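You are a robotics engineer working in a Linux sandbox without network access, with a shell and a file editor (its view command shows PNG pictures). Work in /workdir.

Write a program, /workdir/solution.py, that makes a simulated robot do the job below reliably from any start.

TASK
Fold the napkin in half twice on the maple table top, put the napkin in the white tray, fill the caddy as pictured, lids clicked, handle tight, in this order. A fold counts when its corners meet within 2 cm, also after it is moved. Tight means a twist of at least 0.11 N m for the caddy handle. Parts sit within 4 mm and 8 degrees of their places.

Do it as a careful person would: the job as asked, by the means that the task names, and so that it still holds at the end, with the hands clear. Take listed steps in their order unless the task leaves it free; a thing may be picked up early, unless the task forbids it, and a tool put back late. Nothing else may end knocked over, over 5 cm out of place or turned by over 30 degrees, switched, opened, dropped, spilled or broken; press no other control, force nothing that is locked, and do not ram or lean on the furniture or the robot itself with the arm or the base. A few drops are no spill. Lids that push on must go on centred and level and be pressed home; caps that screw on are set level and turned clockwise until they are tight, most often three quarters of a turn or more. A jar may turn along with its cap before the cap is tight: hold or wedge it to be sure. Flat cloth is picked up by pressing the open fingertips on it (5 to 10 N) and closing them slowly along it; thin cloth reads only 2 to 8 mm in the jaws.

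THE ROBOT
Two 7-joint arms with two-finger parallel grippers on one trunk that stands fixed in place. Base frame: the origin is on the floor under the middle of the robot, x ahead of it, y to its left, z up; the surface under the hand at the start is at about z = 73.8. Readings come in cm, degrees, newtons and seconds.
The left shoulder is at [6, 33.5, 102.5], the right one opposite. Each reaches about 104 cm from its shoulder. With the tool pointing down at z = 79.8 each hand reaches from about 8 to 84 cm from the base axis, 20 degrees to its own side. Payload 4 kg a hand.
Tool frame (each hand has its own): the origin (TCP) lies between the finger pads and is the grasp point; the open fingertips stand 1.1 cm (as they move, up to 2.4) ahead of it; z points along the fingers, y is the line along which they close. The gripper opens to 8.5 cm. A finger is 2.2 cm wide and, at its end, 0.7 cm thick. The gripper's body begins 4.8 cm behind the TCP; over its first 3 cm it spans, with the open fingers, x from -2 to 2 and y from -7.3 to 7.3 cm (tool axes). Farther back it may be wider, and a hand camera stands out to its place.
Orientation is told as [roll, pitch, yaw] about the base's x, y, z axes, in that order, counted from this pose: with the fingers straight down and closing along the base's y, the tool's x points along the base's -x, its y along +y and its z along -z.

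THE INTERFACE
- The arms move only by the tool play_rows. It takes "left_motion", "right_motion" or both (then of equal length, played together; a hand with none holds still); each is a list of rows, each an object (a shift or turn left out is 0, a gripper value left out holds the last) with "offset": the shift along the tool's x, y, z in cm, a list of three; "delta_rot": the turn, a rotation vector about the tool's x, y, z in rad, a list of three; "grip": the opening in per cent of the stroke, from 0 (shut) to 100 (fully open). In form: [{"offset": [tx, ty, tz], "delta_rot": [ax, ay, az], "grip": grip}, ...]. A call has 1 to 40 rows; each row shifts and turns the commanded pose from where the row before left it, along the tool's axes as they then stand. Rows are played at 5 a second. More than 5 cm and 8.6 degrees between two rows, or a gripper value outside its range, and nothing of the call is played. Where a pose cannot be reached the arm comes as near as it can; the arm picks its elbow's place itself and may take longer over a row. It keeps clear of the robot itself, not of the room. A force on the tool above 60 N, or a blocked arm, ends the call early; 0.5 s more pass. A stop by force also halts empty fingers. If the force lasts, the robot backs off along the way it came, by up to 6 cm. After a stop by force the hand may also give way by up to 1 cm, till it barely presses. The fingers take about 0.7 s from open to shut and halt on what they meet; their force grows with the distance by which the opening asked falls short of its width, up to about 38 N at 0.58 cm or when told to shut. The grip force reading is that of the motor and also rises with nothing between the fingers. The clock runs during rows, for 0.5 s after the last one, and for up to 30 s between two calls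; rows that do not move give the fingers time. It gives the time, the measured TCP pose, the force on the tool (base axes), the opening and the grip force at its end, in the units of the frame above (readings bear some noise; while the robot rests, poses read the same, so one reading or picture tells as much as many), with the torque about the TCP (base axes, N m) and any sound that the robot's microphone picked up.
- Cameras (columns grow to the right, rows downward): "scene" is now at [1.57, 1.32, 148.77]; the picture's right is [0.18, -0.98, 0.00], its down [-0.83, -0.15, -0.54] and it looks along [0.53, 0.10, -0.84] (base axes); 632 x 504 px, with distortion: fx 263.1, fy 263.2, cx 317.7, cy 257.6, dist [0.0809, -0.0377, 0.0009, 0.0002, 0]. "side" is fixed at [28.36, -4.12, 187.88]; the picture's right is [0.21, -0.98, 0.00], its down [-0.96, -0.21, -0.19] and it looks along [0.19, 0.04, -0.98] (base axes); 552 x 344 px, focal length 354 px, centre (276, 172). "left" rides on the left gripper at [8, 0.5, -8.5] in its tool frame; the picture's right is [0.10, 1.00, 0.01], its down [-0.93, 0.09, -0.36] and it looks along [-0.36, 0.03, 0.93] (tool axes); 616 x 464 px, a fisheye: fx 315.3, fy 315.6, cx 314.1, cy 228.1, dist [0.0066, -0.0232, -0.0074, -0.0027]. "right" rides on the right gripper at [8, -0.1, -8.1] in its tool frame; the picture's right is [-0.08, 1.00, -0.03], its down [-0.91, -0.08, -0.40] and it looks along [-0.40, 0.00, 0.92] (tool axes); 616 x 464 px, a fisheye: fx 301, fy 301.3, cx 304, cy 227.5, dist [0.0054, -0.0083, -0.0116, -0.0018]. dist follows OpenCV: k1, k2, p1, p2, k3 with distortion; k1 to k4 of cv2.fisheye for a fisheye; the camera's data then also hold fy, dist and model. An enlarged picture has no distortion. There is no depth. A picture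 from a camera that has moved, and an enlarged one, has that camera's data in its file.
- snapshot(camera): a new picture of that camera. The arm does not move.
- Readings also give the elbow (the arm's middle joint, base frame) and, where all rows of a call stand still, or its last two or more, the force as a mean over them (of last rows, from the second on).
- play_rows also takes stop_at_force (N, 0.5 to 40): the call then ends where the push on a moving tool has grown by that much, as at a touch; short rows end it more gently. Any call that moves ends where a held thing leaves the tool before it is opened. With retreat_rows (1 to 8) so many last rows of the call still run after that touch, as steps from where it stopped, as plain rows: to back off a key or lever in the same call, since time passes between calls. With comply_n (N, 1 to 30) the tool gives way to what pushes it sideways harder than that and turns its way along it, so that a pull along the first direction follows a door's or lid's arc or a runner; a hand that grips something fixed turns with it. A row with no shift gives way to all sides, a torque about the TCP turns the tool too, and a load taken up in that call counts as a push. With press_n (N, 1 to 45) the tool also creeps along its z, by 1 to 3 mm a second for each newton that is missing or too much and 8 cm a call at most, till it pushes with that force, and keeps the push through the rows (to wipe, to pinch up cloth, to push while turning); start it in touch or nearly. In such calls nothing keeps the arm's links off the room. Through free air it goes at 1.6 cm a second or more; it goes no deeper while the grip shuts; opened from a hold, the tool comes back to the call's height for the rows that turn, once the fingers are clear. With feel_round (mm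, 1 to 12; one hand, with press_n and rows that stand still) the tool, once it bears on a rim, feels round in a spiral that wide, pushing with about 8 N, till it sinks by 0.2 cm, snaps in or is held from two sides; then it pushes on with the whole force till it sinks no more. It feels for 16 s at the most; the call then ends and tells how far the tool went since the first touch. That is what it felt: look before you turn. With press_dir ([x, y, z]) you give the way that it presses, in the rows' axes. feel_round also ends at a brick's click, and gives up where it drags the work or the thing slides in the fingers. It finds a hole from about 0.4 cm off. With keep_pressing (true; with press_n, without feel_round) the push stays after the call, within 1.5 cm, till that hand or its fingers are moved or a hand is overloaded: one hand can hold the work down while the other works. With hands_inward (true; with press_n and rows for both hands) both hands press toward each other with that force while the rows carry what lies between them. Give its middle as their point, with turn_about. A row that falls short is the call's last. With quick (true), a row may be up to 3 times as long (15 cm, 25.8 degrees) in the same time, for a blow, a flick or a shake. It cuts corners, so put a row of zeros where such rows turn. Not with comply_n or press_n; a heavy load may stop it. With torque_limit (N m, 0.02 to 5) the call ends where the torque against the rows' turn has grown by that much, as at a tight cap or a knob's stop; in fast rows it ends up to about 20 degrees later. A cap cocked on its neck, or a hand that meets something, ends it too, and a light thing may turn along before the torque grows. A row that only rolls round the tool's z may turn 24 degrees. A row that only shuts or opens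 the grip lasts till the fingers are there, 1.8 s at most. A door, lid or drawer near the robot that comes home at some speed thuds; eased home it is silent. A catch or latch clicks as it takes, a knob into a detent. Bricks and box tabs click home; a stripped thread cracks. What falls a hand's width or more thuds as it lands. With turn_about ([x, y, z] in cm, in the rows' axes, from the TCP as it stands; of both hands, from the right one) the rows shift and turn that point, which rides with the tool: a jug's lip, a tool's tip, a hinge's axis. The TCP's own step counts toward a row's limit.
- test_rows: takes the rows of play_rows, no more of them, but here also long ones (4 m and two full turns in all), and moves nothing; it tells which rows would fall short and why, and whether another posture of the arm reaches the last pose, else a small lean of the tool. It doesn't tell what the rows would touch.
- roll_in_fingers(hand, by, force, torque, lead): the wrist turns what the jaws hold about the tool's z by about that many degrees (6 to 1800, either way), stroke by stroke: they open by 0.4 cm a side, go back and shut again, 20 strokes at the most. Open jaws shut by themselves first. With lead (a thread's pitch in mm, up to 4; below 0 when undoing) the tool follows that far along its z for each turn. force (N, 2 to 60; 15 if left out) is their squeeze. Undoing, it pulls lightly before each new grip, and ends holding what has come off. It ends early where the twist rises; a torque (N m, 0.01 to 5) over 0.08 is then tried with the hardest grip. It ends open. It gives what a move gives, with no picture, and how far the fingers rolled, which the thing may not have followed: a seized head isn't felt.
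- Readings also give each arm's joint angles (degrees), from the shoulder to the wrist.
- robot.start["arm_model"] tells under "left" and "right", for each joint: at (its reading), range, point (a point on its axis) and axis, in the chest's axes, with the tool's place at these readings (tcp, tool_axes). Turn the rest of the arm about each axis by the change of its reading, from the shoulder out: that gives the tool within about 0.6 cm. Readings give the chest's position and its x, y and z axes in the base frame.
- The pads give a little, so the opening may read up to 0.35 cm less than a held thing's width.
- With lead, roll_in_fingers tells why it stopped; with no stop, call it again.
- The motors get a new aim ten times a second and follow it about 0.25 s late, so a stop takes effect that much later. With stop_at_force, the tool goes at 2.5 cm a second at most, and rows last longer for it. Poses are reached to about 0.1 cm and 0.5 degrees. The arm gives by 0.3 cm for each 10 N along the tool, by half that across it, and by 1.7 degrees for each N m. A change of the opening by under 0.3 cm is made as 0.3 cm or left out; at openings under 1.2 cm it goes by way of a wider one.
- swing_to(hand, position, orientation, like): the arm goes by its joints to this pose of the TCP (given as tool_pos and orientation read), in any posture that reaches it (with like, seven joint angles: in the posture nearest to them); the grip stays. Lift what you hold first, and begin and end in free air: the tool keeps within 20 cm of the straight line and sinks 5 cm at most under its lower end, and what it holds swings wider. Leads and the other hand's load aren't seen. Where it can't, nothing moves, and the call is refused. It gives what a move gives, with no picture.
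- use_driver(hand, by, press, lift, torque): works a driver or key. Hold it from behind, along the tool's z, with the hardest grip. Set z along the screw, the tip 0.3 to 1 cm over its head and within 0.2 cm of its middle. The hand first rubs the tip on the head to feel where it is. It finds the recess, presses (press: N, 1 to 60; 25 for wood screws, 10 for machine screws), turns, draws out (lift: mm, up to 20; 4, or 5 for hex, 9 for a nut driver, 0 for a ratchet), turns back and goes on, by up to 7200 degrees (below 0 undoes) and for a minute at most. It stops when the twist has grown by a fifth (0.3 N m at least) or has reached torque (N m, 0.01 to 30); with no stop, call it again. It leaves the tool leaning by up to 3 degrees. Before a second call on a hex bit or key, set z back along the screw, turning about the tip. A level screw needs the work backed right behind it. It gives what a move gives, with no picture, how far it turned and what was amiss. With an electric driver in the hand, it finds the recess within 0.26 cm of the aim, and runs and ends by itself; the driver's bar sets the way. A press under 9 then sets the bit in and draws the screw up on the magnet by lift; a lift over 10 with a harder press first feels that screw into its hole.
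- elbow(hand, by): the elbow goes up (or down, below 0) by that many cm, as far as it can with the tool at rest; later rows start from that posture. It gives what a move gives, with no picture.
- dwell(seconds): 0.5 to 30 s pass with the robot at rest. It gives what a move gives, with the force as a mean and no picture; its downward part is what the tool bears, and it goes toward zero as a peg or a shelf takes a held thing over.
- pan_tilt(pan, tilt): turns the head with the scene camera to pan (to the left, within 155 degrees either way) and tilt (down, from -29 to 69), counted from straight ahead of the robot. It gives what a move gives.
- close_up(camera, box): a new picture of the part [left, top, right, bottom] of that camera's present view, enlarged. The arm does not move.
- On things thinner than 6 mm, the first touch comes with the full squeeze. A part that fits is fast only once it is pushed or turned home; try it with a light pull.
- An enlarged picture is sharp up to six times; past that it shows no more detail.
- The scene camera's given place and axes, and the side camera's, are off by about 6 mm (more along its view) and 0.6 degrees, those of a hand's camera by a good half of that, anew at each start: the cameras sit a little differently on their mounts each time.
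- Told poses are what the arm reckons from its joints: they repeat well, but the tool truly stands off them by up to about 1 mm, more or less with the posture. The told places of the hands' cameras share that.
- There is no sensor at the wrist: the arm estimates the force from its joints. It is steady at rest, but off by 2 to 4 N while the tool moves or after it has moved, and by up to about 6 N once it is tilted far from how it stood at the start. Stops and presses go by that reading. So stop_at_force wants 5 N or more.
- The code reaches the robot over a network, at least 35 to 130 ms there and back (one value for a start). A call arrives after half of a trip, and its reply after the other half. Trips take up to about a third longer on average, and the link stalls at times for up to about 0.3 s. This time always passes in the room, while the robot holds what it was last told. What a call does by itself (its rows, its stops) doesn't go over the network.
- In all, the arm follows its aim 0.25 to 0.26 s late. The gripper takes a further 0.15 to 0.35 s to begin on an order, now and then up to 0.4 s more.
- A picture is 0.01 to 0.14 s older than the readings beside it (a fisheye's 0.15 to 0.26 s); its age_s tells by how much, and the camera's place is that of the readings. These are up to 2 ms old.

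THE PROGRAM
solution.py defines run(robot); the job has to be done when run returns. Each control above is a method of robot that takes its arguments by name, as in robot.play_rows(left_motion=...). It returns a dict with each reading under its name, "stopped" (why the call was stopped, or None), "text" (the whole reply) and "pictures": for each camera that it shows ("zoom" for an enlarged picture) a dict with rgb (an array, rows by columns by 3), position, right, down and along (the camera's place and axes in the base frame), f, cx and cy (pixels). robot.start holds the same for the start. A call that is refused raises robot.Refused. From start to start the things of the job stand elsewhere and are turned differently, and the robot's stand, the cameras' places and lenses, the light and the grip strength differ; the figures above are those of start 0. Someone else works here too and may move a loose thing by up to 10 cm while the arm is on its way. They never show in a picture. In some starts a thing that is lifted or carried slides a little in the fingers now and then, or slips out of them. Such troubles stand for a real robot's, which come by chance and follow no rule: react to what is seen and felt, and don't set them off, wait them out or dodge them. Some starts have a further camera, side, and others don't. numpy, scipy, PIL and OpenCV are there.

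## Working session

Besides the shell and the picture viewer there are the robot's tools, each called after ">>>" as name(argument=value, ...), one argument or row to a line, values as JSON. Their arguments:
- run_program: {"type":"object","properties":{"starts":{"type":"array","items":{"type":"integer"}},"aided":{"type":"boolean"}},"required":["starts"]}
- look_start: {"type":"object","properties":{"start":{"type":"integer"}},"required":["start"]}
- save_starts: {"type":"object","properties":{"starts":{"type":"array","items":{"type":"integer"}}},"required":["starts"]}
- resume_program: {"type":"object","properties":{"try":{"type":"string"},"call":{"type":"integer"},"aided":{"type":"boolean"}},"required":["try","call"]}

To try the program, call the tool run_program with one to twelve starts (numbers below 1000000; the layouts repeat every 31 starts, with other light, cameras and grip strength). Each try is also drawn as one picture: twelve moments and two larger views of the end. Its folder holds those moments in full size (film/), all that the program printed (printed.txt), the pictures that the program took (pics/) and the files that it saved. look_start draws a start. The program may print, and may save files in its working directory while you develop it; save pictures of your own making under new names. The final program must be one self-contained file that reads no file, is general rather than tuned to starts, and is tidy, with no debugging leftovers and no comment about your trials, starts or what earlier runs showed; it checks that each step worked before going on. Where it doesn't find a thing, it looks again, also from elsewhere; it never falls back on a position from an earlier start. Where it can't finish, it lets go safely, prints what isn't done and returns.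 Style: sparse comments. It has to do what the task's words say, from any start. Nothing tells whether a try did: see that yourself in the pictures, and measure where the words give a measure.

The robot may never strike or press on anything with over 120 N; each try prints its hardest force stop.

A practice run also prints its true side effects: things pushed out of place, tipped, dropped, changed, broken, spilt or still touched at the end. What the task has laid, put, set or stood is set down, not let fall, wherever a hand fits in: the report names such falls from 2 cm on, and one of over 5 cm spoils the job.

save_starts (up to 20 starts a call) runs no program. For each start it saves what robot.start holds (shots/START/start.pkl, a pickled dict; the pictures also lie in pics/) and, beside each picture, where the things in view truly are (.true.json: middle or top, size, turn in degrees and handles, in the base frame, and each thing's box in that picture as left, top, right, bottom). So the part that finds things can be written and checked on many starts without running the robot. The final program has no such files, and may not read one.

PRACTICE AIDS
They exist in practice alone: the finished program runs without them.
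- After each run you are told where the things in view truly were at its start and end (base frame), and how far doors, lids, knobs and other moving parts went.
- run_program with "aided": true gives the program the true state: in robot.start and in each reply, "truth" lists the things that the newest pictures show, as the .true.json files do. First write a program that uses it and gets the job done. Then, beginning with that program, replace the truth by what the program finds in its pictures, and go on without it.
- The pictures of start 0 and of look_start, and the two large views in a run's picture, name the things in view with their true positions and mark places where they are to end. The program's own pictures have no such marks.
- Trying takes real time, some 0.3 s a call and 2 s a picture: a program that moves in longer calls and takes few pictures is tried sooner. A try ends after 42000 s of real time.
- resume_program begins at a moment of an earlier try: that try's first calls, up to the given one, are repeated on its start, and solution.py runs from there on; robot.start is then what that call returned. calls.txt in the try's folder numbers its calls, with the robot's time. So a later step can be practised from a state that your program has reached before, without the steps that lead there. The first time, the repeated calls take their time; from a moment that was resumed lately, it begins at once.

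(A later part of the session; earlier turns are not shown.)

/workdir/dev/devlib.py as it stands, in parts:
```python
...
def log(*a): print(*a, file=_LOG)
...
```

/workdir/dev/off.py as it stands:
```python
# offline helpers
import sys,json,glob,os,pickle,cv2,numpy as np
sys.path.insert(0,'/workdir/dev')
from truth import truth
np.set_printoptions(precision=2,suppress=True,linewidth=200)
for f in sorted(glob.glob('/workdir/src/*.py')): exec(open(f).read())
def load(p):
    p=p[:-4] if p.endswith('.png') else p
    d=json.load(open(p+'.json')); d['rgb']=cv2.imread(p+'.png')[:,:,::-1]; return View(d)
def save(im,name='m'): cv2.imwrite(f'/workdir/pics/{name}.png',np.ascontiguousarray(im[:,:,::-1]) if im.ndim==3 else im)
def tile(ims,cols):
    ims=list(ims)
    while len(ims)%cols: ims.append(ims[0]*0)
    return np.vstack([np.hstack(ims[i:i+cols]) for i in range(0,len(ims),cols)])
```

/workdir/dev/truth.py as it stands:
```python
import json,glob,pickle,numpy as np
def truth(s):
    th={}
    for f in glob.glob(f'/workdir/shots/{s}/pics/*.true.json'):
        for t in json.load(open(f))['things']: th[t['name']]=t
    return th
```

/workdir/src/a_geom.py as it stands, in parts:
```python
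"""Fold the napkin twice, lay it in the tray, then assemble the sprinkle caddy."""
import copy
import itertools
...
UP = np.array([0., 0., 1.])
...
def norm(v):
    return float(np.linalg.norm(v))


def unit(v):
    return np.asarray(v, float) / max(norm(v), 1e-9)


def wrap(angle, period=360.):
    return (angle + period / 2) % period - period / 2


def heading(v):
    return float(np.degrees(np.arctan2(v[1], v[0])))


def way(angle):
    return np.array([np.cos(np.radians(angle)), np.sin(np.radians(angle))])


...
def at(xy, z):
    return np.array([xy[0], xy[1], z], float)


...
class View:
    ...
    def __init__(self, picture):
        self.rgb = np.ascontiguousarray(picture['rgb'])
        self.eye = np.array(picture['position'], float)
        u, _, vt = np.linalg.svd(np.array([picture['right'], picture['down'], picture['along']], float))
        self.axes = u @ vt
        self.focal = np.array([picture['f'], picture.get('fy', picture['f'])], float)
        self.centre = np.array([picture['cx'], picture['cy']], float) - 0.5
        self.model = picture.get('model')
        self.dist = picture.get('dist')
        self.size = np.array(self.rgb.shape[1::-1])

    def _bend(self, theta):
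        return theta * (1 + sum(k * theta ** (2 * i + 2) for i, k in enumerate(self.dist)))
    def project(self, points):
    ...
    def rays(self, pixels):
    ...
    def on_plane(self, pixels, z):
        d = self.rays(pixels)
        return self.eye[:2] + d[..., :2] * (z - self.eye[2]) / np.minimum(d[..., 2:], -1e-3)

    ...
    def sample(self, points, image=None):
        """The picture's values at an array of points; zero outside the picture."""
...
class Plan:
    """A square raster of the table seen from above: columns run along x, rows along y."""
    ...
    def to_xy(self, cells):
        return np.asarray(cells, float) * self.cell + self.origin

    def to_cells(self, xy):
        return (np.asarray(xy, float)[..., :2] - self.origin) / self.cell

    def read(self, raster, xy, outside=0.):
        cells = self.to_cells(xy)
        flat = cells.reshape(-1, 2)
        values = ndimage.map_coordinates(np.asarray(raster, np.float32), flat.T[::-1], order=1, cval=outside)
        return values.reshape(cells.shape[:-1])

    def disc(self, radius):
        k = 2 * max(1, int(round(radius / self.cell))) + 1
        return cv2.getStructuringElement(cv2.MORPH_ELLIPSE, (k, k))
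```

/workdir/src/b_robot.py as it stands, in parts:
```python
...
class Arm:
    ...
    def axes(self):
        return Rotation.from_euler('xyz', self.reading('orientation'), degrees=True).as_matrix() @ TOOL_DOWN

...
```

View /workdir/pics/m.png

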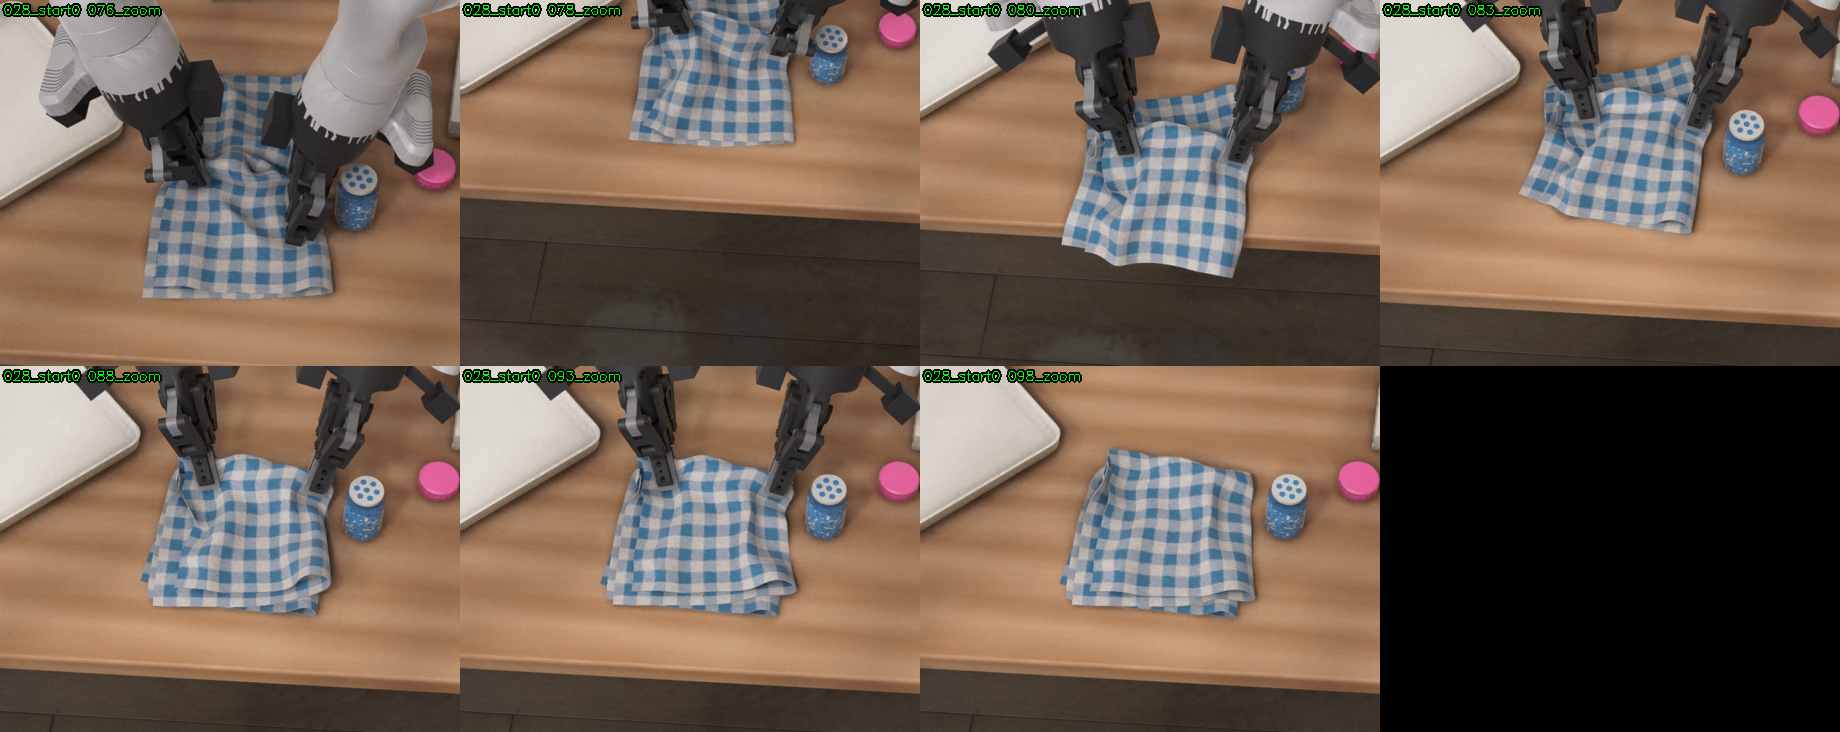

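```bash
cd /workdir
sed -n 4,12p runs/028_start0/log.txt | cut -c1-60,200-420
cat > src/c_sight.py <<'E'


HUES = {'yellow': 80, 'purple': -60, 'blue': -153, 'pink': -18}


def tint(rgb):
    """Colour without brightness, as a complex number whose angle is the hue."""
    logs = np.log(np.asarray(rgb, np.float32) + 8)
    return logs[..., 0] - logs[..., 1] + 1j * (logs[..., 1] - logs[..., 2])


def hue_gap(shade, colour):
    return np.abs(wrap(np.degrees(np.angle(shade)) - HUES[colour]))


def white_of(rgb):
    pixels = rgb[::4, ::4].reshape(-1, 3)
    pixels = pixels[(pixels.max(1) < 250) & (pixels.max(1) > 0)]
    pale = pixels.min(1)
    return tint(np.median(pixels[pale >= np.percentile(pale, 92)], axis=0))


def stitch(whole, tiles):
    """One large sharp picture from enlarged parts of the same view."""
    def matrix(view):
        return np.array([[view.focal[0], 0, view.centre[0]], [0, view.focal[1], view.centre[1]], [0, 0, 1]]) @ view.axes

    wide = copy.copy(whole)
    wide.model = wide.dist = None
    wide.focal, wide.centre, wide.size = whole.focal * 4, whole.centre * 4, whole.size * 4
    wide.rgb = np.zeros((wide.size[1], wide.size[0], 3), np.uint8)
    grid = np.stack(np.meshgrid(*[np.linspace(0.03, 0.97, 40)] * 2), -1)
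    for tile in tiles:
        points = tile.eye + 100 * tile.rays(grid * tile.size)
        wanted, given = whole.sample(points).mean(-1), tile.sample(points).mean(-1) + 0.5
        gain = 0.9 * np.median((wanted / given)[given >= np.median(given)])
        cv2.warpPerspective(cv2.convertScaleAbs(tile.rgb, alpha=gain), matrix(wide) @ np.linalg.inv(matrix(tile)),
                            tuple(wide.size.tolist()), dst=wide.rgb, borderMode=cv2.BORDER_TRANSPARENT)
    return wide


class Outline:
    """Edge points of a level figure with their outward normals, both as complex numbers."""

    def __init__(self, points, normals):
        self.points, self.normals = points, normals

    def __add__(self, other):
        return Outline(np.r_[self.points, other.points], np.r_[self.normals, other.normals])

    def placed(self, xy=(0., 0.), yaw=0., grow=0.):
        spin = np.exp(1j * np.radians(yaw))
        return Outline((self.points + grow * self.normals) * spin + complex(*xy[:2]), self.normals * spin)

    @staticmethod
    def circle(radius, count=48):
        normals = np.exp(2j * np.pi * np.arange(count) / count)
        return Outline(radius * normals, normals)

    @staticmethod
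    def square(half, corner, count=24):
        side = half + 1j * np.linspace(corner - half, half - corner, count)
        return Outline(np.outer(1j ** np.arange(4), side).ravel(), np.repeat(1j ** np.arange(4), count))

    @staticmethod
    def turned_body(profile, middle, axis, eye, z, count=72, cell=0.02):
        """The shadow that a body of revolution casts from the eye on the level z, about its middle."""
        across = unit(np.cross(axis, middle - eye + 1e-3))
        rim = Outline.circle(1., 32).points
        rim = np.outer(rim.real, across) + np.outer(rim.imag, np.cross(axis, across))
        rings = np.array([middle + s * axis + r * rim for s, r in profile]) - eye
        rings = eye[:2] + rings[..., :2] * (z - eye[2]) / rings[..., 2:] - middle[:2]
        origin = rings.min((0, 1)) - 0.2
        cells = np.round((rings - origin) / cell).astype(np.int32)
        mask = np.zeros(cells.max((0, 1))[::-1] + 5, np.uint8)
        for pair in zip(cells, cells[1:]):
            cv2.fillConvexPoly(mask, cv2.convexHull(np.vstack(pair)), 1)
        line = cv2.findContours(mask, cv2.RETR_EXTERNAL, cv2.CHAIN_APPROX_NONE)[0][0][:, 0] * cell + origin
        line = ndimage.gaussian_filter1d(line, 2, axis=0, mode='wrap') @ [1, 1j]
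        normals = 1j * (np.roll(line, -2) - np.roll(line, 2))
        keep = np.linspace(0, len(line), count, endpoint=False).astype(int)
        return Outline(line[keep], normals[keep] / np.abs(normals[keep]))


def lifted(points, z):
    return np.stack([points.real, points.imag, np.full(points.shape, z)], -1)


def snap(view, outline, xy, yaw, z, reach=0.4, turns=True):
    """Fit an outline on the level z to the picture's edges: place, yaw and the share of points on an edge."""
    pose = np.array([xy[0], xy[1], yaw, 0.])
    step = np.clip(0.4 * norm(at(xy, z) - view.eye) / view.focal[0], 0.015, 0.1)
    image = view.rgb
    for span in (reach, reach, reach / 2, reach / 3, reach / 3):
        shape = outline.placed(pose[:2], pose[2], pose[3])
        n = int(max(span / step, 4))
        offsets = np.arange(-n - 6, n + 7) * step
        strips = [view.sample(lifted(shape.points[:, None] + shape.normals[:, None] * (offsets + 2j * step * k), z),
                              image).astype(np.float32) for k in (-1, 0, 1)]
        slope = np.linalg.norm(ndimage.gaussian_filter1d(np.mean(strips, 0), 1.7, axis=1, order=1), axis=2)
        slope = slope[:, 5:-5]
        before, here, after = slope[:, :-2], slope[:, 1:-1], slope[:, 2:]
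        offsets = offsets[6:-6]
        worth = np.sqrt(here) * ((here >= before) & (here >= after)) * (1 - 0.4 * np.abs(offsets) / offsets[-1])
        pick = np.arange(len(here)), worth.argmax(1)
        bend = np.minimum(before[pick] - 2 * here[pick] + after[pick], -1e-6)
        miss = offsets[pick[1]] + step * np.clip((before[pick] - after[pick]) / (2 * bend), -1, 1)
        clear = np.clip(worth[pick] ** 2 / 1.5 - 0.5, 0, 1)
        lever = np.radians(1) * (np.conj(shape.points - complex(*pose[:2])) * shape.normals).imag * turns
        effect = np.c_[shape.normals.real, shape.normals.imag, lever, np.ones(len(miss))]
        change = np.zeros(4)
        for _ in range(4):
            weight = clear / (1 + ((miss - effect @ change) / max(span / 3, step)) ** 2)
            stiff = np.array([0.01, 0.01, 1e-5, 0.1 * len(miss)])
            change = np.linalg.solve((effect.T * weight) @ effect + np.diag(stiff),
                                     (effect.T * weight) @ miss - stiff * [0, 0, 0, pose[3]])
        pose += change
    return pose[:2], pose[2], float(np.mean(clear * (np.abs(miss - effect @ change) < max(0.07, 1.8 * step))))


class Photo(Plan):
    """A picture laid out on a level plane."""

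    def __init__(self, view, middle, half, z, cell=0.08):
        super().__init__(middle, half, cell)
        self.rgb = view.sample(self.points(z))
        soft = cv2.GaussianBlur(self.rgb.astype(np.float32), (0, 0), 0.9)
        self.tint = tint(soft) - view.white
        logs = np.log(soft + 25)
        gx, gy = (cv2.Scharr(logs, cv2.CV_32F, *order) / (32 * cell) for order in ((1, 0), (0, 1)))
        power = (gx * gx + gy * gy).sum(2)
        self.busy = power / (power + 0.3 ** 2)
        self.edges = ((gx + 1j * gy) ** 2).sum(2) / (power + 0.3 ** 2)

    def match(self, outline):
        """How well the outline, centred on each cell, runs along edges: 1 at best."""
        cells = np.round(outline.points / self.cell)
        n = int(max(np.abs(cells.real).max(), np.abs(cells.imag).max()))
        kernel = np.zeros((2 * n + 1, 2 * n + 1), np.complex64)
        np.add.at(kernel, (cells.imag.astype(int) + n, cells.real.astype(int) + n), outline.normals ** 2 / len(cells))
        return sum(cv2.filter2D(np.ascontiguousarray(part(self.edges), np.float32), -1, np.ascontiguousarray(part(kernel)),
                                borderType=cv2.BORDER_CONSTANT) for part in (np.real, np.imag))

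    def mean(self, raster, radius):
        kernel = self.disc(radius).astype(np.float32)
        return cv2.filter2D(raster.astype(np.float32), -1, kernel / kernel.sum())

    def peaks(self, score, least, count, apart=2.):
        score, found = score.astype(np.float32), []
        while len(found) < count:
            _, best, _, cell = cv2.minMaxLoc(score)
            if best < least:
                break
            found.append((self.to_xy(cell), cell[::-1], best))
            cv2.circle(score, cell, int(apart / self.cell), -9, -1)
        return found
E
python3 - <<'E'
import re
p='/workdir/src/a_geom.py'; s=open(p).read()
s=s.replace("        self.size = np.array(self.rgb.shape[1::-1])\n","        self.size = np.array(self.rgb.shape[1::-1])\n        self.white = 0j\n")
open(p,'w').write(s)
E
cat > src/d_find.py <<'E'


LID_RADIUS, LID_HEIGHT = 1.95, 1.4
SHAKER_RADIUS, SHAKER_HEIGHT = 1.8, 6.
CADDY_HALF, CADDY_HEIGHT = 6.5, 2.4
TRAY_HALF, TRAY_HEIGHT = 10.75, 2.
HANDLE_RADIUS, HANDLE_LENGTH = 1.4, 9.2
WELLS = {'yellow': (3.4, 3.4), 'purple': (3.4, -3.4), 'blue': (-3.4, -3.4), 'pink': (-3.4, 3.4)}
LID_PROFILE = [(0., 1.95), (1.25, 1.95), (1.4, 1.8)]
HANDLE_PROFILE = [(-4.6, 0.95), (-4.15, 1.4), (-2.5, 1.4), (-2., 0.72), (2.3, 0.72), (3.1, 1.3), (4.6, 1.4)]
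DOT = Outline.circle(0.27, 10)
DOTS = sum((DOT.placed(0.88 * way(60 * i)) for i in range(6)), DOT)
RING = Outline.circle(2.5) + Outline.circle(1.92, 24)
CADDY = sum((RING.placed(well) for well in WELLS.values()), Outline.square(CADDY_HALF, 0.6))
TRAY = Outline.square(TRAY_HALF, 2.)

Sighting = collections.namedtuple('Sighting', 'xy yaw score shade')


def spun(offset, yaw):
    return offset[0] * way(yaw) + offset[1] * way(yaw + 90)


def shade_of(view, outline, z):
    shades = tint(view.sample(lifted(outline.points, z))) - view.white
    return np.median(shades.real) + 1j * np.median(shades.imag)


def find_shakers(view, middle, half, top, allowed):
    """Shakers are known by the seven holes in their white tops."""
    photo = Photo(view, middle, half, top)
    turned = np.array([photo.match(DOTS.placed(yaw=yaw)) for yaw in range(0, 60, 10)])
    score = (0.7 * turned.max(0) + 0.3 * photo.match(Outline.circle(1.55))) * allowed(view, photo.xy, top)
    found = []
    for xy, cell, quality in photo.peaks(score, 0.35, 6):
        xy, yaw, share = snap(view, DOTS, xy, 10 * turned.argmax(0)[cell], top, 0.15)
        shade = (shade_of(view, DOTS.placed(xy, yaw, -0.17), top)
                 - shade_of(view, Outline.circle(1.36).placed(xy), top))
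        if share > 0.5 and abs(shade) > 0.05:
            found.append(Sighting(xy, yaw, quality, shade))
    return found


def lid_outline(view, xy, top):
    return Outline.turned_body(LID_PROFILE, at(xy, top - LID_HEIGHT), UP, view.eye, top)


def find_lids(view, middle, half, top, allowed):
    """Lids are smooth discs of a strong colour."""
    photo = Photo(view, middle, half, top)
    shade = photo.tint
    cool = (np.abs(shade) > 0.12) & (np.abs(wrap(np.degrees(np.angle(shade)) + 85)) < 100)
    yellow = (shade.imag > 0.42) & (hue_gap(shade, 'yellow') < 25)
    plain = photo.mean((cool | yellow) * np.clip(1.6 - 2 * photo.busy, 0, 1), 1.5)
    rim = np.maximum(photo.match(Outline.circle(1.85)), photo.match(Outline.circle(1.95)))
    found = []
    for xy, _, quality in photo.peaks(plain * rim * allowed(view, photo.xy, top), 0.2, 8):
        xy, _, share = snap(view, lid_outline(view, xy, top), xy, 0, top, 0.4, turns=False)
        if share > 0.4:
            found.append(Sighting(xy, 0., (quality + share) / 2, shade_of(view, Outline.circle(1.).placed(xy), top)))
    return found


def by_colour(sightings):
    """Give each colour the sighting that suits it best."""
    if not sightings:
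        return {}
    gaps = np.array([[hue_gap(s.shade, colour) for colour in HUES] for s in sightings])
    worth = (np.array([s.score for s in sightings])[:, None] + 0.5 - gaps / 80) * (gaps < 35)
    rows, columns = optimize.linear_sum_assignment(-worth)
    return {list(HUES)[c]: sightings[r] for r, c in zip(rows, columns) if worth[r, c] > 0}


def find_caddy(view, middle, half, top, allowed):
    """The caddy's place, with its yaw from the colours of its rings."""
    photo = Photo(view, middle, half, top, 0.12)
    turned = np.array([photo.match(CADDY.placed(yaw=yaw)) for yaw in range(0, 90, 3)])
    best = None
    for xy, cell, _ in photo.peaks(turned.max(0) * allowed(view, photo.xy, top), 0.15, 3):
        xy, yaw, share = snap(view, CADDY, xy, 3 * turned.argmax(0)[cell], top, 0.25)

        def agreement(yaw):
            rings = [tint(view.sample(lifted(Outline.circle(2.25).placed(xy + spun(well, yaw)).points, top)))
                     for well in WELLS.values()]
            return sum(np.mean((hue_gap(ring - view.white, colour) < 40) & (np.abs(ring - view.white) > 0.08))
                       for ring, colour in zip(rings, WELLS)) / 4

        yaw = max((yaw + 90 * k for k in range(4)), key=agreement)
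        if share > 0.25 and agreement(yaw) > 0.35 and (best is None or share > best.score):
            best = Sighting(xy, wrap(yaw), share, 0j)
    return best


def handle_outline(view, xy, yaw, z, cell=0.02):
    return Outline.turned_body(HANDLE_PROFILE, at(xy, z), at(way(yaw), 0), view.eye, z, 110, cell)


def fit_handle(view, xy, yaw, z):
    share = 0.
    for reach in (0.5, 0.3):
        xy, more, share = snap(view, handle_outline(view, xy, yaw, z), xy, 0, z, reach)
        yaw += more
    return Sighting(xy, wrap(yaw), share, 0j)


def find_handle(view, middle, half, z, allowed):
    """The lying handle; its yaw points from the knob to the foot."""
    blocks = int(np.ceil(half / 11))
    steps = (np.arange(blocks) * 2 + 1 - blocks) * half / blocks
    guesses = []
    for centre in np.array(list(itertools.product(steps, steps))) + middle:
        photo = Photo(view, centre, half / blocks + 6, z, 0.12)
        wooden = (np.abs(photo.tint) > 0.2) & (np.abs(np.degrees(np.angle(photo.tint)) - 50) < 35)
        likely = allowed(view, photo.xy, z) * (photo.mean(wooden, 0.6) > 0.8)
        likely &= np.abs(photo.xy - centre).max(2) <= half / blocks
        if likely.any():
            yaws = np.arange(0, 180, 6)
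            turned = np.array([photo.match(handle_outline(view, centre, yaw, z, 0.06)) for yaw in yaws])
            guesses += [(quality, xy, yaws[turned.argmax(0)[cell]])
                        for xy, cell, quality in photo.peaks(turned.max(0) * likely, 0.15, 3)]
    guesses = sorted(guesses, key=lambda guess: -guess[0])[:5]
    fits = [fit_handle(view, xy, yaw + flip, z) for _, xy, yaw in guesses for flip in (0, 180)]
    DEBUG.append([(round(g[0], 2), round(a.score, 2), round(b.score, 2)) for g, a, b in zip(guesses, fits[::2], fits[1::2])])
    return max((fit for fit in fits if fit.score > 0.4), key=lambda fit: fit.score, default=None)
DEBUG = []


def find_tray(view, middle, half, top, allowed):
    photo = Photo(view, middle, half, top, 0.25)
    pale = photo.mean((np.abs(photo.tint) < 0.12) & (photo.rgb.min(2) > 60), 8.)
    turned = np.array([photo.match(TRAY.placed(yaw=yaw)) for yaw in range(0, 90, 2)])
    for xy, cell, _ in photo.peaks(turned.max(0) * (0.3 + 0.7 * pale) * allowed(view, photo.xy, top), 0.15, 1):
        xy, yaw, share = snap(view, TRAY, xy, 2 * turned.argmax(0)[cell], top, 0.4)
        return Sighting(xy, yaw, share, 0j)
    return None
E
sed -i 's/^import copy/import collections\nimport copy/' src/a_geom.py
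cat > dev/p1.py <<'E'
exec(open('/workdir/dev/off.py').read())
import time
for s in (2,19,22,23,25,29):
    T=pickle.load(open(f'runs/027_start{s}/truth.pkl','rb')); tz=T['maple table top']['top'][2]
    t0=time.time()
    v=stitch(load(f'runs/027_start{s}/pics/004_scene'),[load(f'runs/027_start{s}/pics/{i:03d}_zoom') for i in range(5,11)])
    v.white=white_of(v.rgb)
    ok=lambda view,xy,z: np.ones(xy.shape[:-1],bool)
    mid=v.on_plane(v.centre,tz)
    c=find_caddy(v,mid,55,tz+2.4,ok); tc=T['sprinkle caddy']
    off=c.xy-tc['centre'][:2]
    print(s,'white',np.round(v.white,2),'caddy',off,round(wrap(c.yaw-tc['yaw'])),round(c.score,2),'t %.1f'%(time.time()-t0))
    for kind,f,h,nm in (('shaker',find_shakers,6,'sprinkle shaker'),('lid',find_lids,1.4,'shaker lid')):
        t0=time.time(); r=f(v,c.xy,38,tz+h,ok); b=by_colour(r)
        print('  ',kind,' '.join(f"{k}:{norm(x.xy-off-T[k+' '+nm]['centre'][:2]):.1f}/{x.score:.2f}/{np.degrees(np.angle(x.shade)):.0f}" for k,x in b.items()),'extra',[round(x.score,2) for x in r if not any(x is y for y in b.values())],'t %.1f'%(time.time()-t0))
    t0=time.time(); h=find_handle(v,c.xy,38,tz+1.4,ok); th=T['caddy handle']
    print('   handle',h and (h.xy-off-th['centre'][:2],round(wrap(h.yaw-th['yaw']))),DEBUG[-1],'t %.1f'%(time.time()-t0))
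    t0=time.time(); h=find_tray(v,mid,55,tz+2,ok); th=T['white tray']
    print('   tray',h and (h.xy-off-th['centre'][:2],round(wrap(h.yaw-th['yaw'],90)),h.score),'t %.1f'%(time.time()-t0))
E
python3 dev/p1.py
```

```text
  #3 play_rows  r1.3 t80.7 L [50.93, 15.36, 75.66] [-0.5, -119, 55, -24, 83, 10, 37, -126] 
  #4 play_rows {'press_n': 17} r229.0 t122.9 L [51.32, 15.242.1, 18.9] g7.83 j[22, 58, -22, 82, 9, 35, -125] 
  #5 close_up {'camera': 'scene', 'box': [244, 227, 369, 326
PINCH 25.06 [10.8  3.6  1.3] [12.5  3.6 -0.4] [-12.5   3.7  
  #6 play_rows  r10.3 t124.9 L [48.71, 15.28, 82.17] [-0.2, 1, 49, -22, 86, 6, 39, -126] stopped in row 5 (right hand): the held thing left the tool; the commanded pose is now the measured one
  #7 close_up {'camera': 'scene', 'box': [226, 264, 369, 378
HANG 19.3 [ 7.7  5.2 -4.4] [ 9.6  5.4 -6.1] [-9.7  4.7 -6.1]
  #8 play_rows  r25.1 t128.7 L [40.96, 14.56, 78.36] [-25.7, j[17, 59, -29, 76, -1, 62, -121] 
  #9 close_up {'camera': 'scene', 'box': [230, 256, 369, 367
2 white (-0.05+0.06j) caddy [ 0.83 -0.17] 89 0.97 t 2.0
   shaker blue:0.2/0.94/-156 pink:0.2/0.93/-26 purple:0.2/0.93/-71 yellow:0.1/0.93/74 extra [] t 0.6
   lid blue:0.3/0.97/-151 purple:0.1/0.94/-67 yellow:0.1/0.90/80 pink:0.2/0.62/-23 extra [0.43] t 0.3
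   handle (array([20.67,  5.77]), 81) [(0.53, 0.52, 0.5), (0.49, 0.29, 0.27), (0.47, 0.46, 0.54), (0.42, 0.36, 0.31), (0.4, 0.46, 0.42)] t 2.8
   tray (array([ 0.31, -0.23]), -1, 1.0) t 0.6
19 white (0.04+0.04j) caddy [ 0.99 -0.64] 91 0.85 t 1.9
   shaker pink:0.4/0.93/-23 purple:0.3/0.93/-70 blue:0.1/0.92/-148 yellow:0.4/0.89/75 extra [0.37] t 0.5
   lid blue:0.3/0.98/-145 pink:0.2/0.95/-14 yellow:0.2/0.93/84 purple:46.7/0.44/-69 extra [] t 0.3
   handle (array([-0.04, -0.21]), -178) [(0.57, 0.6, 0.58), (0.5, 0.45, 0.4), (0.46, 0.35, 0.25), (0.42, 0.38, 0.34), (0.4, 0.44, 0.34)] t 2.7
   tray (array([-1.03, -0.33]), 1, 0.9270833333333334) t 0.6
22 white (0.11-0.03j) caddy [-1.25 -0.51] 89 0.76 t 1.9
   shaker pink:0.3/0.94/-18 blue:0.3/0.93/-139 yellow:0.2/0.90/79 purple:0.2/0.89/-64 extra [] t 0.5
   lid purple:0.6/0.92/-63 pink:0.3/0.92/-14 blue:0.4/0.91/-145 yellow:0.4/0.84/83 extra [0.43] t 0.3
   handle (array([20.63, 45.51]), 65) [(0.5, 0.5, 0.47), (0.48, 0.37, 0.42), (0.47, 0.38, 0.38), (0.46, 0.36, 0.31), (0.43, 0.61, 0.38)] t 2.6
   tray (array([0.92, 0.29]), -1, 0.7124406451248766) t 0.6
23 white 0.04j caddy [-0.44  0.62] 91 0.92 t 2.1
   shaker yellow:0.3/0.97/81 purple:0.3/0.95/-67 blue:0.3/0.94/-148 pink:0.2/0.92/-21 extra [] t 0.6
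   lid blue:0.3/0.97/-146 pink:0.2/0.93/-20 yellow:0.1/0.82/83 purple:0.2/0.67/-67 extra [0.53, 0.62, 0.58, 0.52] t 0.3
   handle (array([ 0.06, -0.05]), 1) [(0.76, 0.75, 0.73), (0.48, 0.38, 0.31), (0.44, 0.32, 0.23), (0.42, 0.45, 0.47), (0.4, 0.34, 0.3)] t 3.0
   tray (array([-0.5 , -0.36]), 0, 1.0) t 0.6
25 white (-0.04+0.08j) caddy [-0.11  0.26] 89 0.87 t 2.1
   shaker yellow:0.1/0.92/80 blue:0.0/0.91/-142 pink:0.2/0.91/-19 purple:0.2/0.90/-68 extra [] t 0.6
   lid blue:0.1/0.98/-152 purple:0.2/0.97/-67 pink:0.3/0.98/-25 yellow:0.2/0.97/80 extra [0.51] t 0.3
   handle (array([ 0.16, -0.06]), 0) [(0.6, 0.49, 0.55), (0.55, 0.36, 0.6), (0.52, 0.49, 0.51), (0.51, 0.45, 0.41), (0.44, 0.26, 0.29)] t 2.7
   tray (array([0.26, 0.35]), -1, 0.9375) t 0.6
29 white (0.02+0.1j) caddy [ 0.72 -0.59] 90 0.78 t 1.9
   shaker blue:0.2/0.96/-153 yellow:0.6/0.96/80 pink:0.3/0.95/-26 purple:0.2/0.91/-68 extra [] t 0.6
   lid purple:0.3/0.97/-69 blue:0.2/0.94/-163 pink:0.6/0.94/-31 yellow:0.4/0.96/74 extra [0.52, 0.49] t 0.3
   handle (array([-0.18, -0.22]), 0) [(0.76, 0.85, 0.67), (0.39, 0.27, 0.27), (0.39, 0.43, 0.35), (0.38, 0.36, 0.34), (0.37, 0.33, 0.31)] t 2.2
   tray (array([-0.85,  0.46]), 1, 0.8541666666666666) t 0.6
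```

```bash
cd /workdir && cat >> dev/off.py <<'E'
def show(view,xy,half,z,outlines=(),n=300):
    P=Plan(xy,half,2*half/(n-1)); im=view.sample(P.points(z)).copy()
    for o in outlines:
        for p in o.points:
            c=np.round(P.to_cells([p.real,p.imag])).astype(int)
            if 0<=c[0]<P.n and 0<=c[1]<P.n: im[c[1],c[0]]=(0,255,0)
    return np.ascontiguousarray(im.transpose(1,0,2)[::-1,::-1])
ok=lambda view,xy,z: np.ones(xy.shape[:-1],bool)
E
cat > dev/p2.py <<'E'
exec(open('/workdir/dev/off.py').read())
a=[];b=[]
for s in (2,19,22,23,25,29):
    T=pickle.load(open(f'runs/027_start{s}/truth.pkl','rb')); tz=T['maple table top']['top'][2]
    v=stitch(load(f'runs/027_start{s}/pics/004_scene'),[load(f'runs/027_start{s}/pics/{i:03d}_zoom') for i in range(5,11)])
    v.white=white_of(v.rgb); tc=T['sprinkle caddy'];th=T['caddy handle']
    off=find_caddy(v,tc['centre'],12,tz+2.4,ok).xy-tc['centre'][:2]
    fs=sorted(f for f in glob.glob(f'runs/027_start{s}/pics/*.png') if ('right' in f or 'left' in f) and '000_' not in f)
    for L,w,o in ((a,v,off),(b,load(fs[4]),0)):
        f=fit_handle(w,np.array(th['centre'][:2])+o,th['yaw'],tz+1.4); g=fit_handle(w,np.array(th['centre'][:2])+o,th['yaw']+180,tz+1.4)
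        print(s,round(f.score,2),round(g.score,2))
        L.append(show(w,f.xy,6,tz+1.4,[handle_outline(w,f.xy,f.yaw,tz+1.4).placed(f.xy)],440))
save(tile(a+b,4))
E
python3 dev/p2.py | tr '\n' ';'
```

```text
2 0.53 0.54;2 0.87 0.76;19 0.82 0.58;19 0.78 0.73;22 0.58 0.5;22 0.82 0.63;23 0.75 0.71;23 0.9 0.67;25 0.61 0.44;25 0.84 0.61;29 0.85 0.67;29 0.81 0.67;
```

View /workdir/pics/m.png

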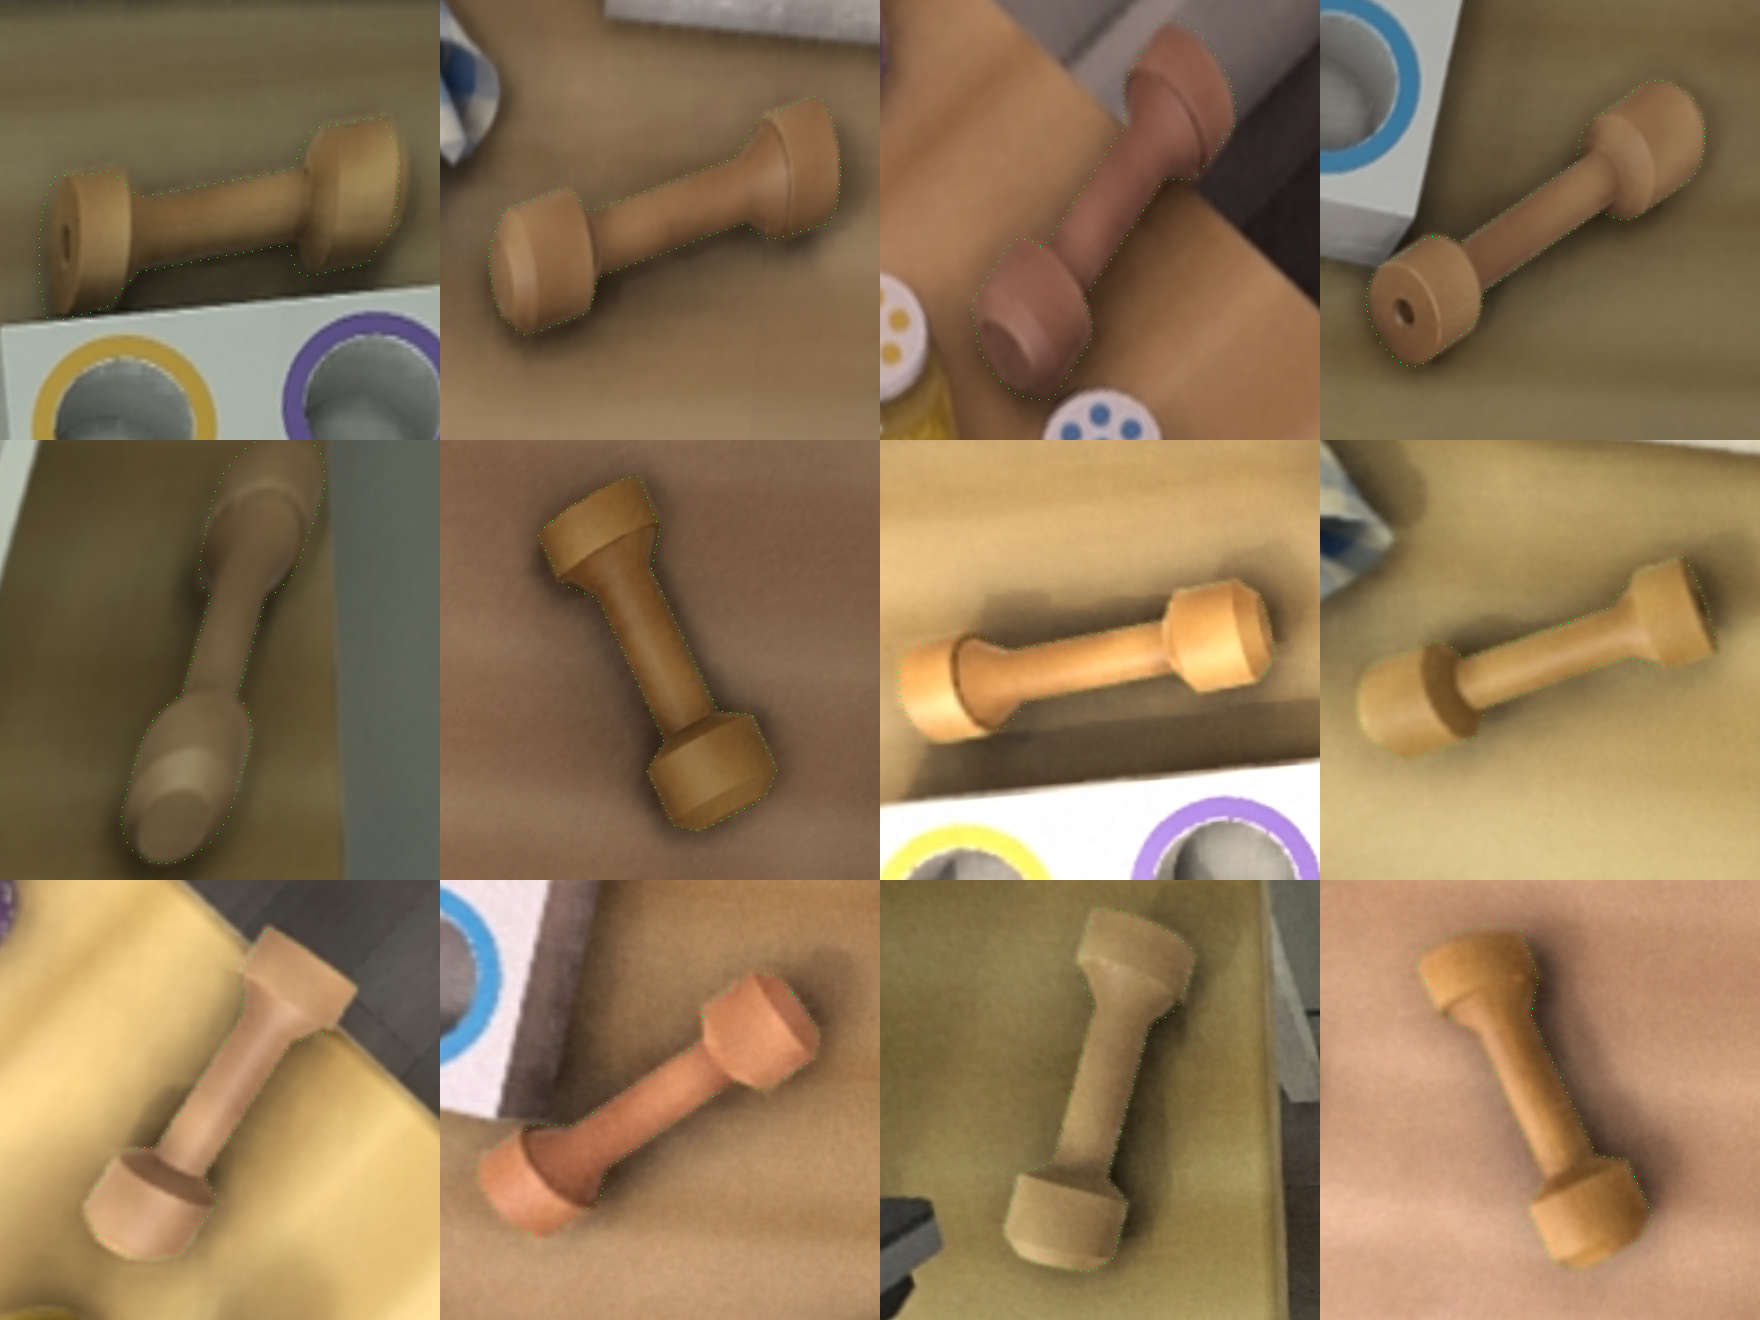

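```bash
cd /workdir && python3 - <<'E'
p='/workdir/src/c_sight.py'; s=open(p).read()
s=s.replace("float(np.mean(clear * (np.abs(miss - effect @ change) < max(0.07, 1.8 * step))))","float(np.mean(clear / (1 + ((miss - effect @ change) / max(0.05, 1.6 * step)) ** 4)))")
s=s.replace("    image = view.rgb\n","").replace("""(offsets + 2j * step * k), z),
                              image).astype(np.float32) for k in (-1, 0, 1)]""","""(offsets + 2j * step * k), z))
                  for k in (-1, 0, 1)]""")
s=s.replace('''        cells = np.round(outline.points / self.cell)
        n = int(max(np.abs(cells.real).max(), np.abs(cells.imag).max()))
        kernel = np.zeros((2 * n + 1, 2 * n + 1), np.complex64)
        np.add.at(kernel, (cells.imag.astype(int) + n, cells.real.astype(int) + n), outline.normals ** 2 / len(cells))
        return sum(cv2.filter2D(np.ascontiguousarray(part(self.edges), np.float32), -1, np.ascontiguousarray(part(kernel)),
                                borderType=cv2.BORDER_CONSTANT) for part in (np.real, np.imag))
''','''        return sum(self.gather(part(self.edges), outline.points, part(outline.normals ** 2))
                   for part in (np.real, np.imag))

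    def gather(self, raster, offsets, weights=1.):
        """The raster's weighted mean at these offsets from each cell."""
        cells = np.round(np.ravel(offsets) / self.cell)
        n = int(max(np.abs(cells.real).max(), np.abs(cells.imag).max()))
        kernel = np.zeros((2 * n + 1, 2 * n + 1), np.float32)
        np.add.at(kernel, (cells.imag.astype(int) + n, cells.real.astype(int) + n), weights / len(cells))
        return cv2.filter2D(raster.astype(np.float32), -1, kernel, borderType=cv2.BORDER_CONSTANT)
''')
open(p,'w').write(s)
E
cat >> src/d_find.py <<'E'


TABLE_DEPTH, TABLE_THICKNESS = 67., 2.5
BOARD_HALF, BOARD_HEIGHT, BOARD_SLOPE, BOARD_FOOT = 21., 26.5, 0.5, 19.5


class Table:
    """The table top with the leaflets on it. Its own axes run inward from the front edge and left from the end."""

    def __init__(self, view, z):
        self.z = z
        photo = Photo(view, view.on_plane(view.centre, z), 90, z, 0.4)
        warm = (photo.rgb.max(2) > 70) & (np.abs(np.degrees(np.angle(photo.tint)) - 55) < 30) & (np.abs(photo.tint) > 0.2)
        self.wood = np.median(photo.tint[warm].real) + 1j * np.median(photo.tint[warm].imag)
        wooden = (self.woodiness(photo.tint) > 0.55) & (photo.rgb.max(2) > 0.45 * np.median(photo.rgb[warm].max(1)))
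        labels, count = ndimage.label(cv2.morphologyEx(wooden.astype(np.uint8), cv2.MORPH_OPEN, photo.disc(1.2)))
        top = labels == 1 + np.argmax(ndimage.sum(wooden, labels, np.arange(count) + 1))
        self._find_edges(view, photo.xy[top & ~ndimage.binary_erosion(top)])
        self._find_boards(photo, wooden)

    def woodiness(self, shade):
        return (shade * np.conj(self.wood)).real / abs(self.wood) ** 2

    def _find_edges(self, view, border):
        def support(yaw):
            depths = border @ way(yaw)
            counts, bins = np.histogram(depths, np.arange(5, np.median(depths), 0.8))
            return counts.max(), yaw, bins[counts.argmax()] + 0.4

        _, yaw, depth = max(support(yaw) for yaw in heading(view.axes[2]) + np.arange(-35, 35, 0.25))
        line = border[np.abs(border @ way(yaw) - depth) < 0.8]
        self.yaw = yaw - np.degrees(np.polyfit(line @ way(yaw + 90), line @ way(yaw), 1)[0])
        self.inward, self.leftward = way(self.yaw), way(self.yaw + 90)
        underside = view.on_plane(view.project(at(line.mean(0), self.z)), self.z - TABLE_THICKNESS)
        depths, sides = (border - underside) @ self.inward, border @ self.leftward
        ends = [sides[np.abs(depths - d) < 1].min() for d in range(4, 40, 2) if np.any(np.abs(depths - d) < 1)]
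        self.corner = (underside @ self.inward) * self.inward + np.median(ends) * self.leftward

    def _find_boards(self, photo, wooden):
        paper = (np.abs(photo.tint) < 0.15) & (photo.rgb.min(2) > 50)
        along = 1j * np.arange(-BOARD_HALF, BOARD_HALF, 0.4)
        ends = np.r_[along[:8], along[-8:]]
        yaws = self.yaw + np.arange(-40, 41, 2)
        scores = []
        for spin in np.exp(1j * np.radians(yaws)):
            behind = photo.gather(paper, np.add.outer(np.r_[along, ends, ends], [0.4, 1.2, 2.]) * spin)
            before = photo.gather(wooden, np.add.outer(along, [-0.6, -1.4]) * spin)
            beside = photo.gather(wooden, (ends * 1.17 + 1) * spin)
            scores.append(behind * (0.7 * before + 0.3 * beside))
        depth = self.local(photo.xy)[..., 0]
        score = np.max(scores, 0) * (depth > 25) * (depth < TABLE_DEPTH - 8)
        self.boards = [(xy, yaws[np.argmax(scores, 0)[cell]]) for xy, cell, _ in photo.peaks(score, 0.55, 2, 35)]

    def local(self, xy):
        return (np.asarray(xy)[..., :2] - self.corner) @ np.array([self.inward, self.leftward]).T

    def spot(self, depth, side):
        return self.corner + depth * self.inward + side * self.leftward

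    def in_view(self, view, xy, z):
        """Which places lie over the table and are not hidden by a leaflet."""
        depth, side = np.moveaxis(self.local(xy), -1, 0)
        seen = (depth > -1) & (depth < TABLE_DEPTH) & (side > -1.5)
        for foot, yaw in self.boards:
            normal = at(way(yaw), -BOARD_SLOPE)
            behind = (xy - foot) @ normal[:2] + (z - self.z) * normal[2]
            share = behind / (behind - (view.eye - at(foot, self.z)) @ normal + 1e-9)
            across = (xy + (view.eye[:2] - xy) * share[..., None] - foot) @ way(yaw + 90)
            height = z + (view.eye[2] - z) * share - self.z
            seen &= ~((share > 0) & (share < 1) & (np.abs(across) < BOARD_HALF) & (height < BOARD_HEIGHT))
        return seen
E
cat > dev/p3.py <<'E'
exec(open('/workdir/dev/off.py').read())
import time
for s in (2,19,22,23,25,29):
    T=pickle.load(open(f'runs/027_start{s}/truth.pkl','rb')); t=T['maple table top']; tz=t['top'][2]
    v=stitch(load(f'runs/027_start{s}/pics/004_scene'),[load(f'runs/027_start{s}/pics/{i:03d}_zoom') for i in range(5,11)])
    v.white=white_of(v.rgb); t0=time.time()
    tb=Table(v,tz); a=wrap(t['yaw']+90,180); cor=np.array(t['top'][:2])-way(a)*33.75-way(a+90)*83.05
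    c=find_caddy(v,tb.spot(28,22),20,tz+2.4,tb.in_view); off=c.xy-T['sprinkle caddy']['centre'][:2]
    print(s,np.round(tb.wood,2),'yaw %.1f'%(tb.yaw-a),'corner',tb.local(cor+off),'boards',[(tb.local(x).round(),round(y-tb.yaw)) for x,y in tb.boards],'t %.1f'%(time.time()-t0))
    h=find_handle(v,c.xy,38,tz+1.4,tb.in_view); th=T['caddy handle']
    print('   handle',h and (h.xy-off-th['centre'][:2],round(wrap(h.yaw-th['yaw']))),DEBUG[-1])
E
python3 dev/p3.py
```

```text
2 (0.13+0.25j) yaw -0.8 corner [1.39 0.16] boards [(array([45., 27.]), -4)] t 1.3
   handle (array([-0.09,  0.43]), 180) [(0.53, 0.43, 0.47), (0.49, 0.25, 0.24), (0.4, 0.4, 0.38), (0.4, 0.39, 0.37), (0.4, 0.31, 0.23)]
19 (0.15+0.26j) yaw 1.1 corner [0.16 1.32] boards [(array([40., 35.]), 2), (array([ 42., 118.]), 0)] t 1.2
   handle (array([-0.04, -0.21]), -178) [(0.57, 0.53, 0.5), (0.46, 0.32, 0.23), (0.38, 0.25, 0.26), (0.37, 0.23, 0.24), (0.37, 0.19, 0.23)]
22 (0.18+0.36j) yaw -1.0 corner [ 1.14 -0.1 ] boards [(array([44., 34.]), -8)] t 1.2
   handle None [(0.48, 0.36, 0.39), (0.47, 0.34, 0.34), (0.46, 0.33, 0.29), (0.43, 0.22, 0.36), (0.42, 0.28, 0.36)]
23 (0.14+0.32j) yaw 0.3 corner [0.49 0.76] boards [(array([38., 31.]), -2)] t 1.1
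   handle (array([ 0.06, -0.05]), 1) [(0.76, 0.7, 0.66), (0.48, 0.31, 0.25), (0.44, 0.27, 0.21), (0.4, 0.28, 0.23), (0.4, 0.32, 0.3)]
25 (0.16+0.34j) yaw 0.2 corner [0.53 0.84] boards [(array([41., 34.]), -4)] t 1.2
   handle (array([ 0.16, -0.06]), 0) [(0.6, 0.48, 0.53), (0.55, 0.35, 0.55), (0.52, 0.48, 0.49), (0.44, 0.23, 0.28), (0.41, 0.17, 0.21)]
29 (0.2+0.17j) yaw 0.6 corner [1.04 1.2 ] boards [(array([43., 32.]), 2)] t 1.2
   handle (array([-0.18, -0.22]), 0) [(0.76, 0.81, 0.6), (0.39, 0.21, 0.24), (0.37, 0.27, 0.26), (0.36, 0.21, 0.21), (0.36, 0.22, 0.26)]
```

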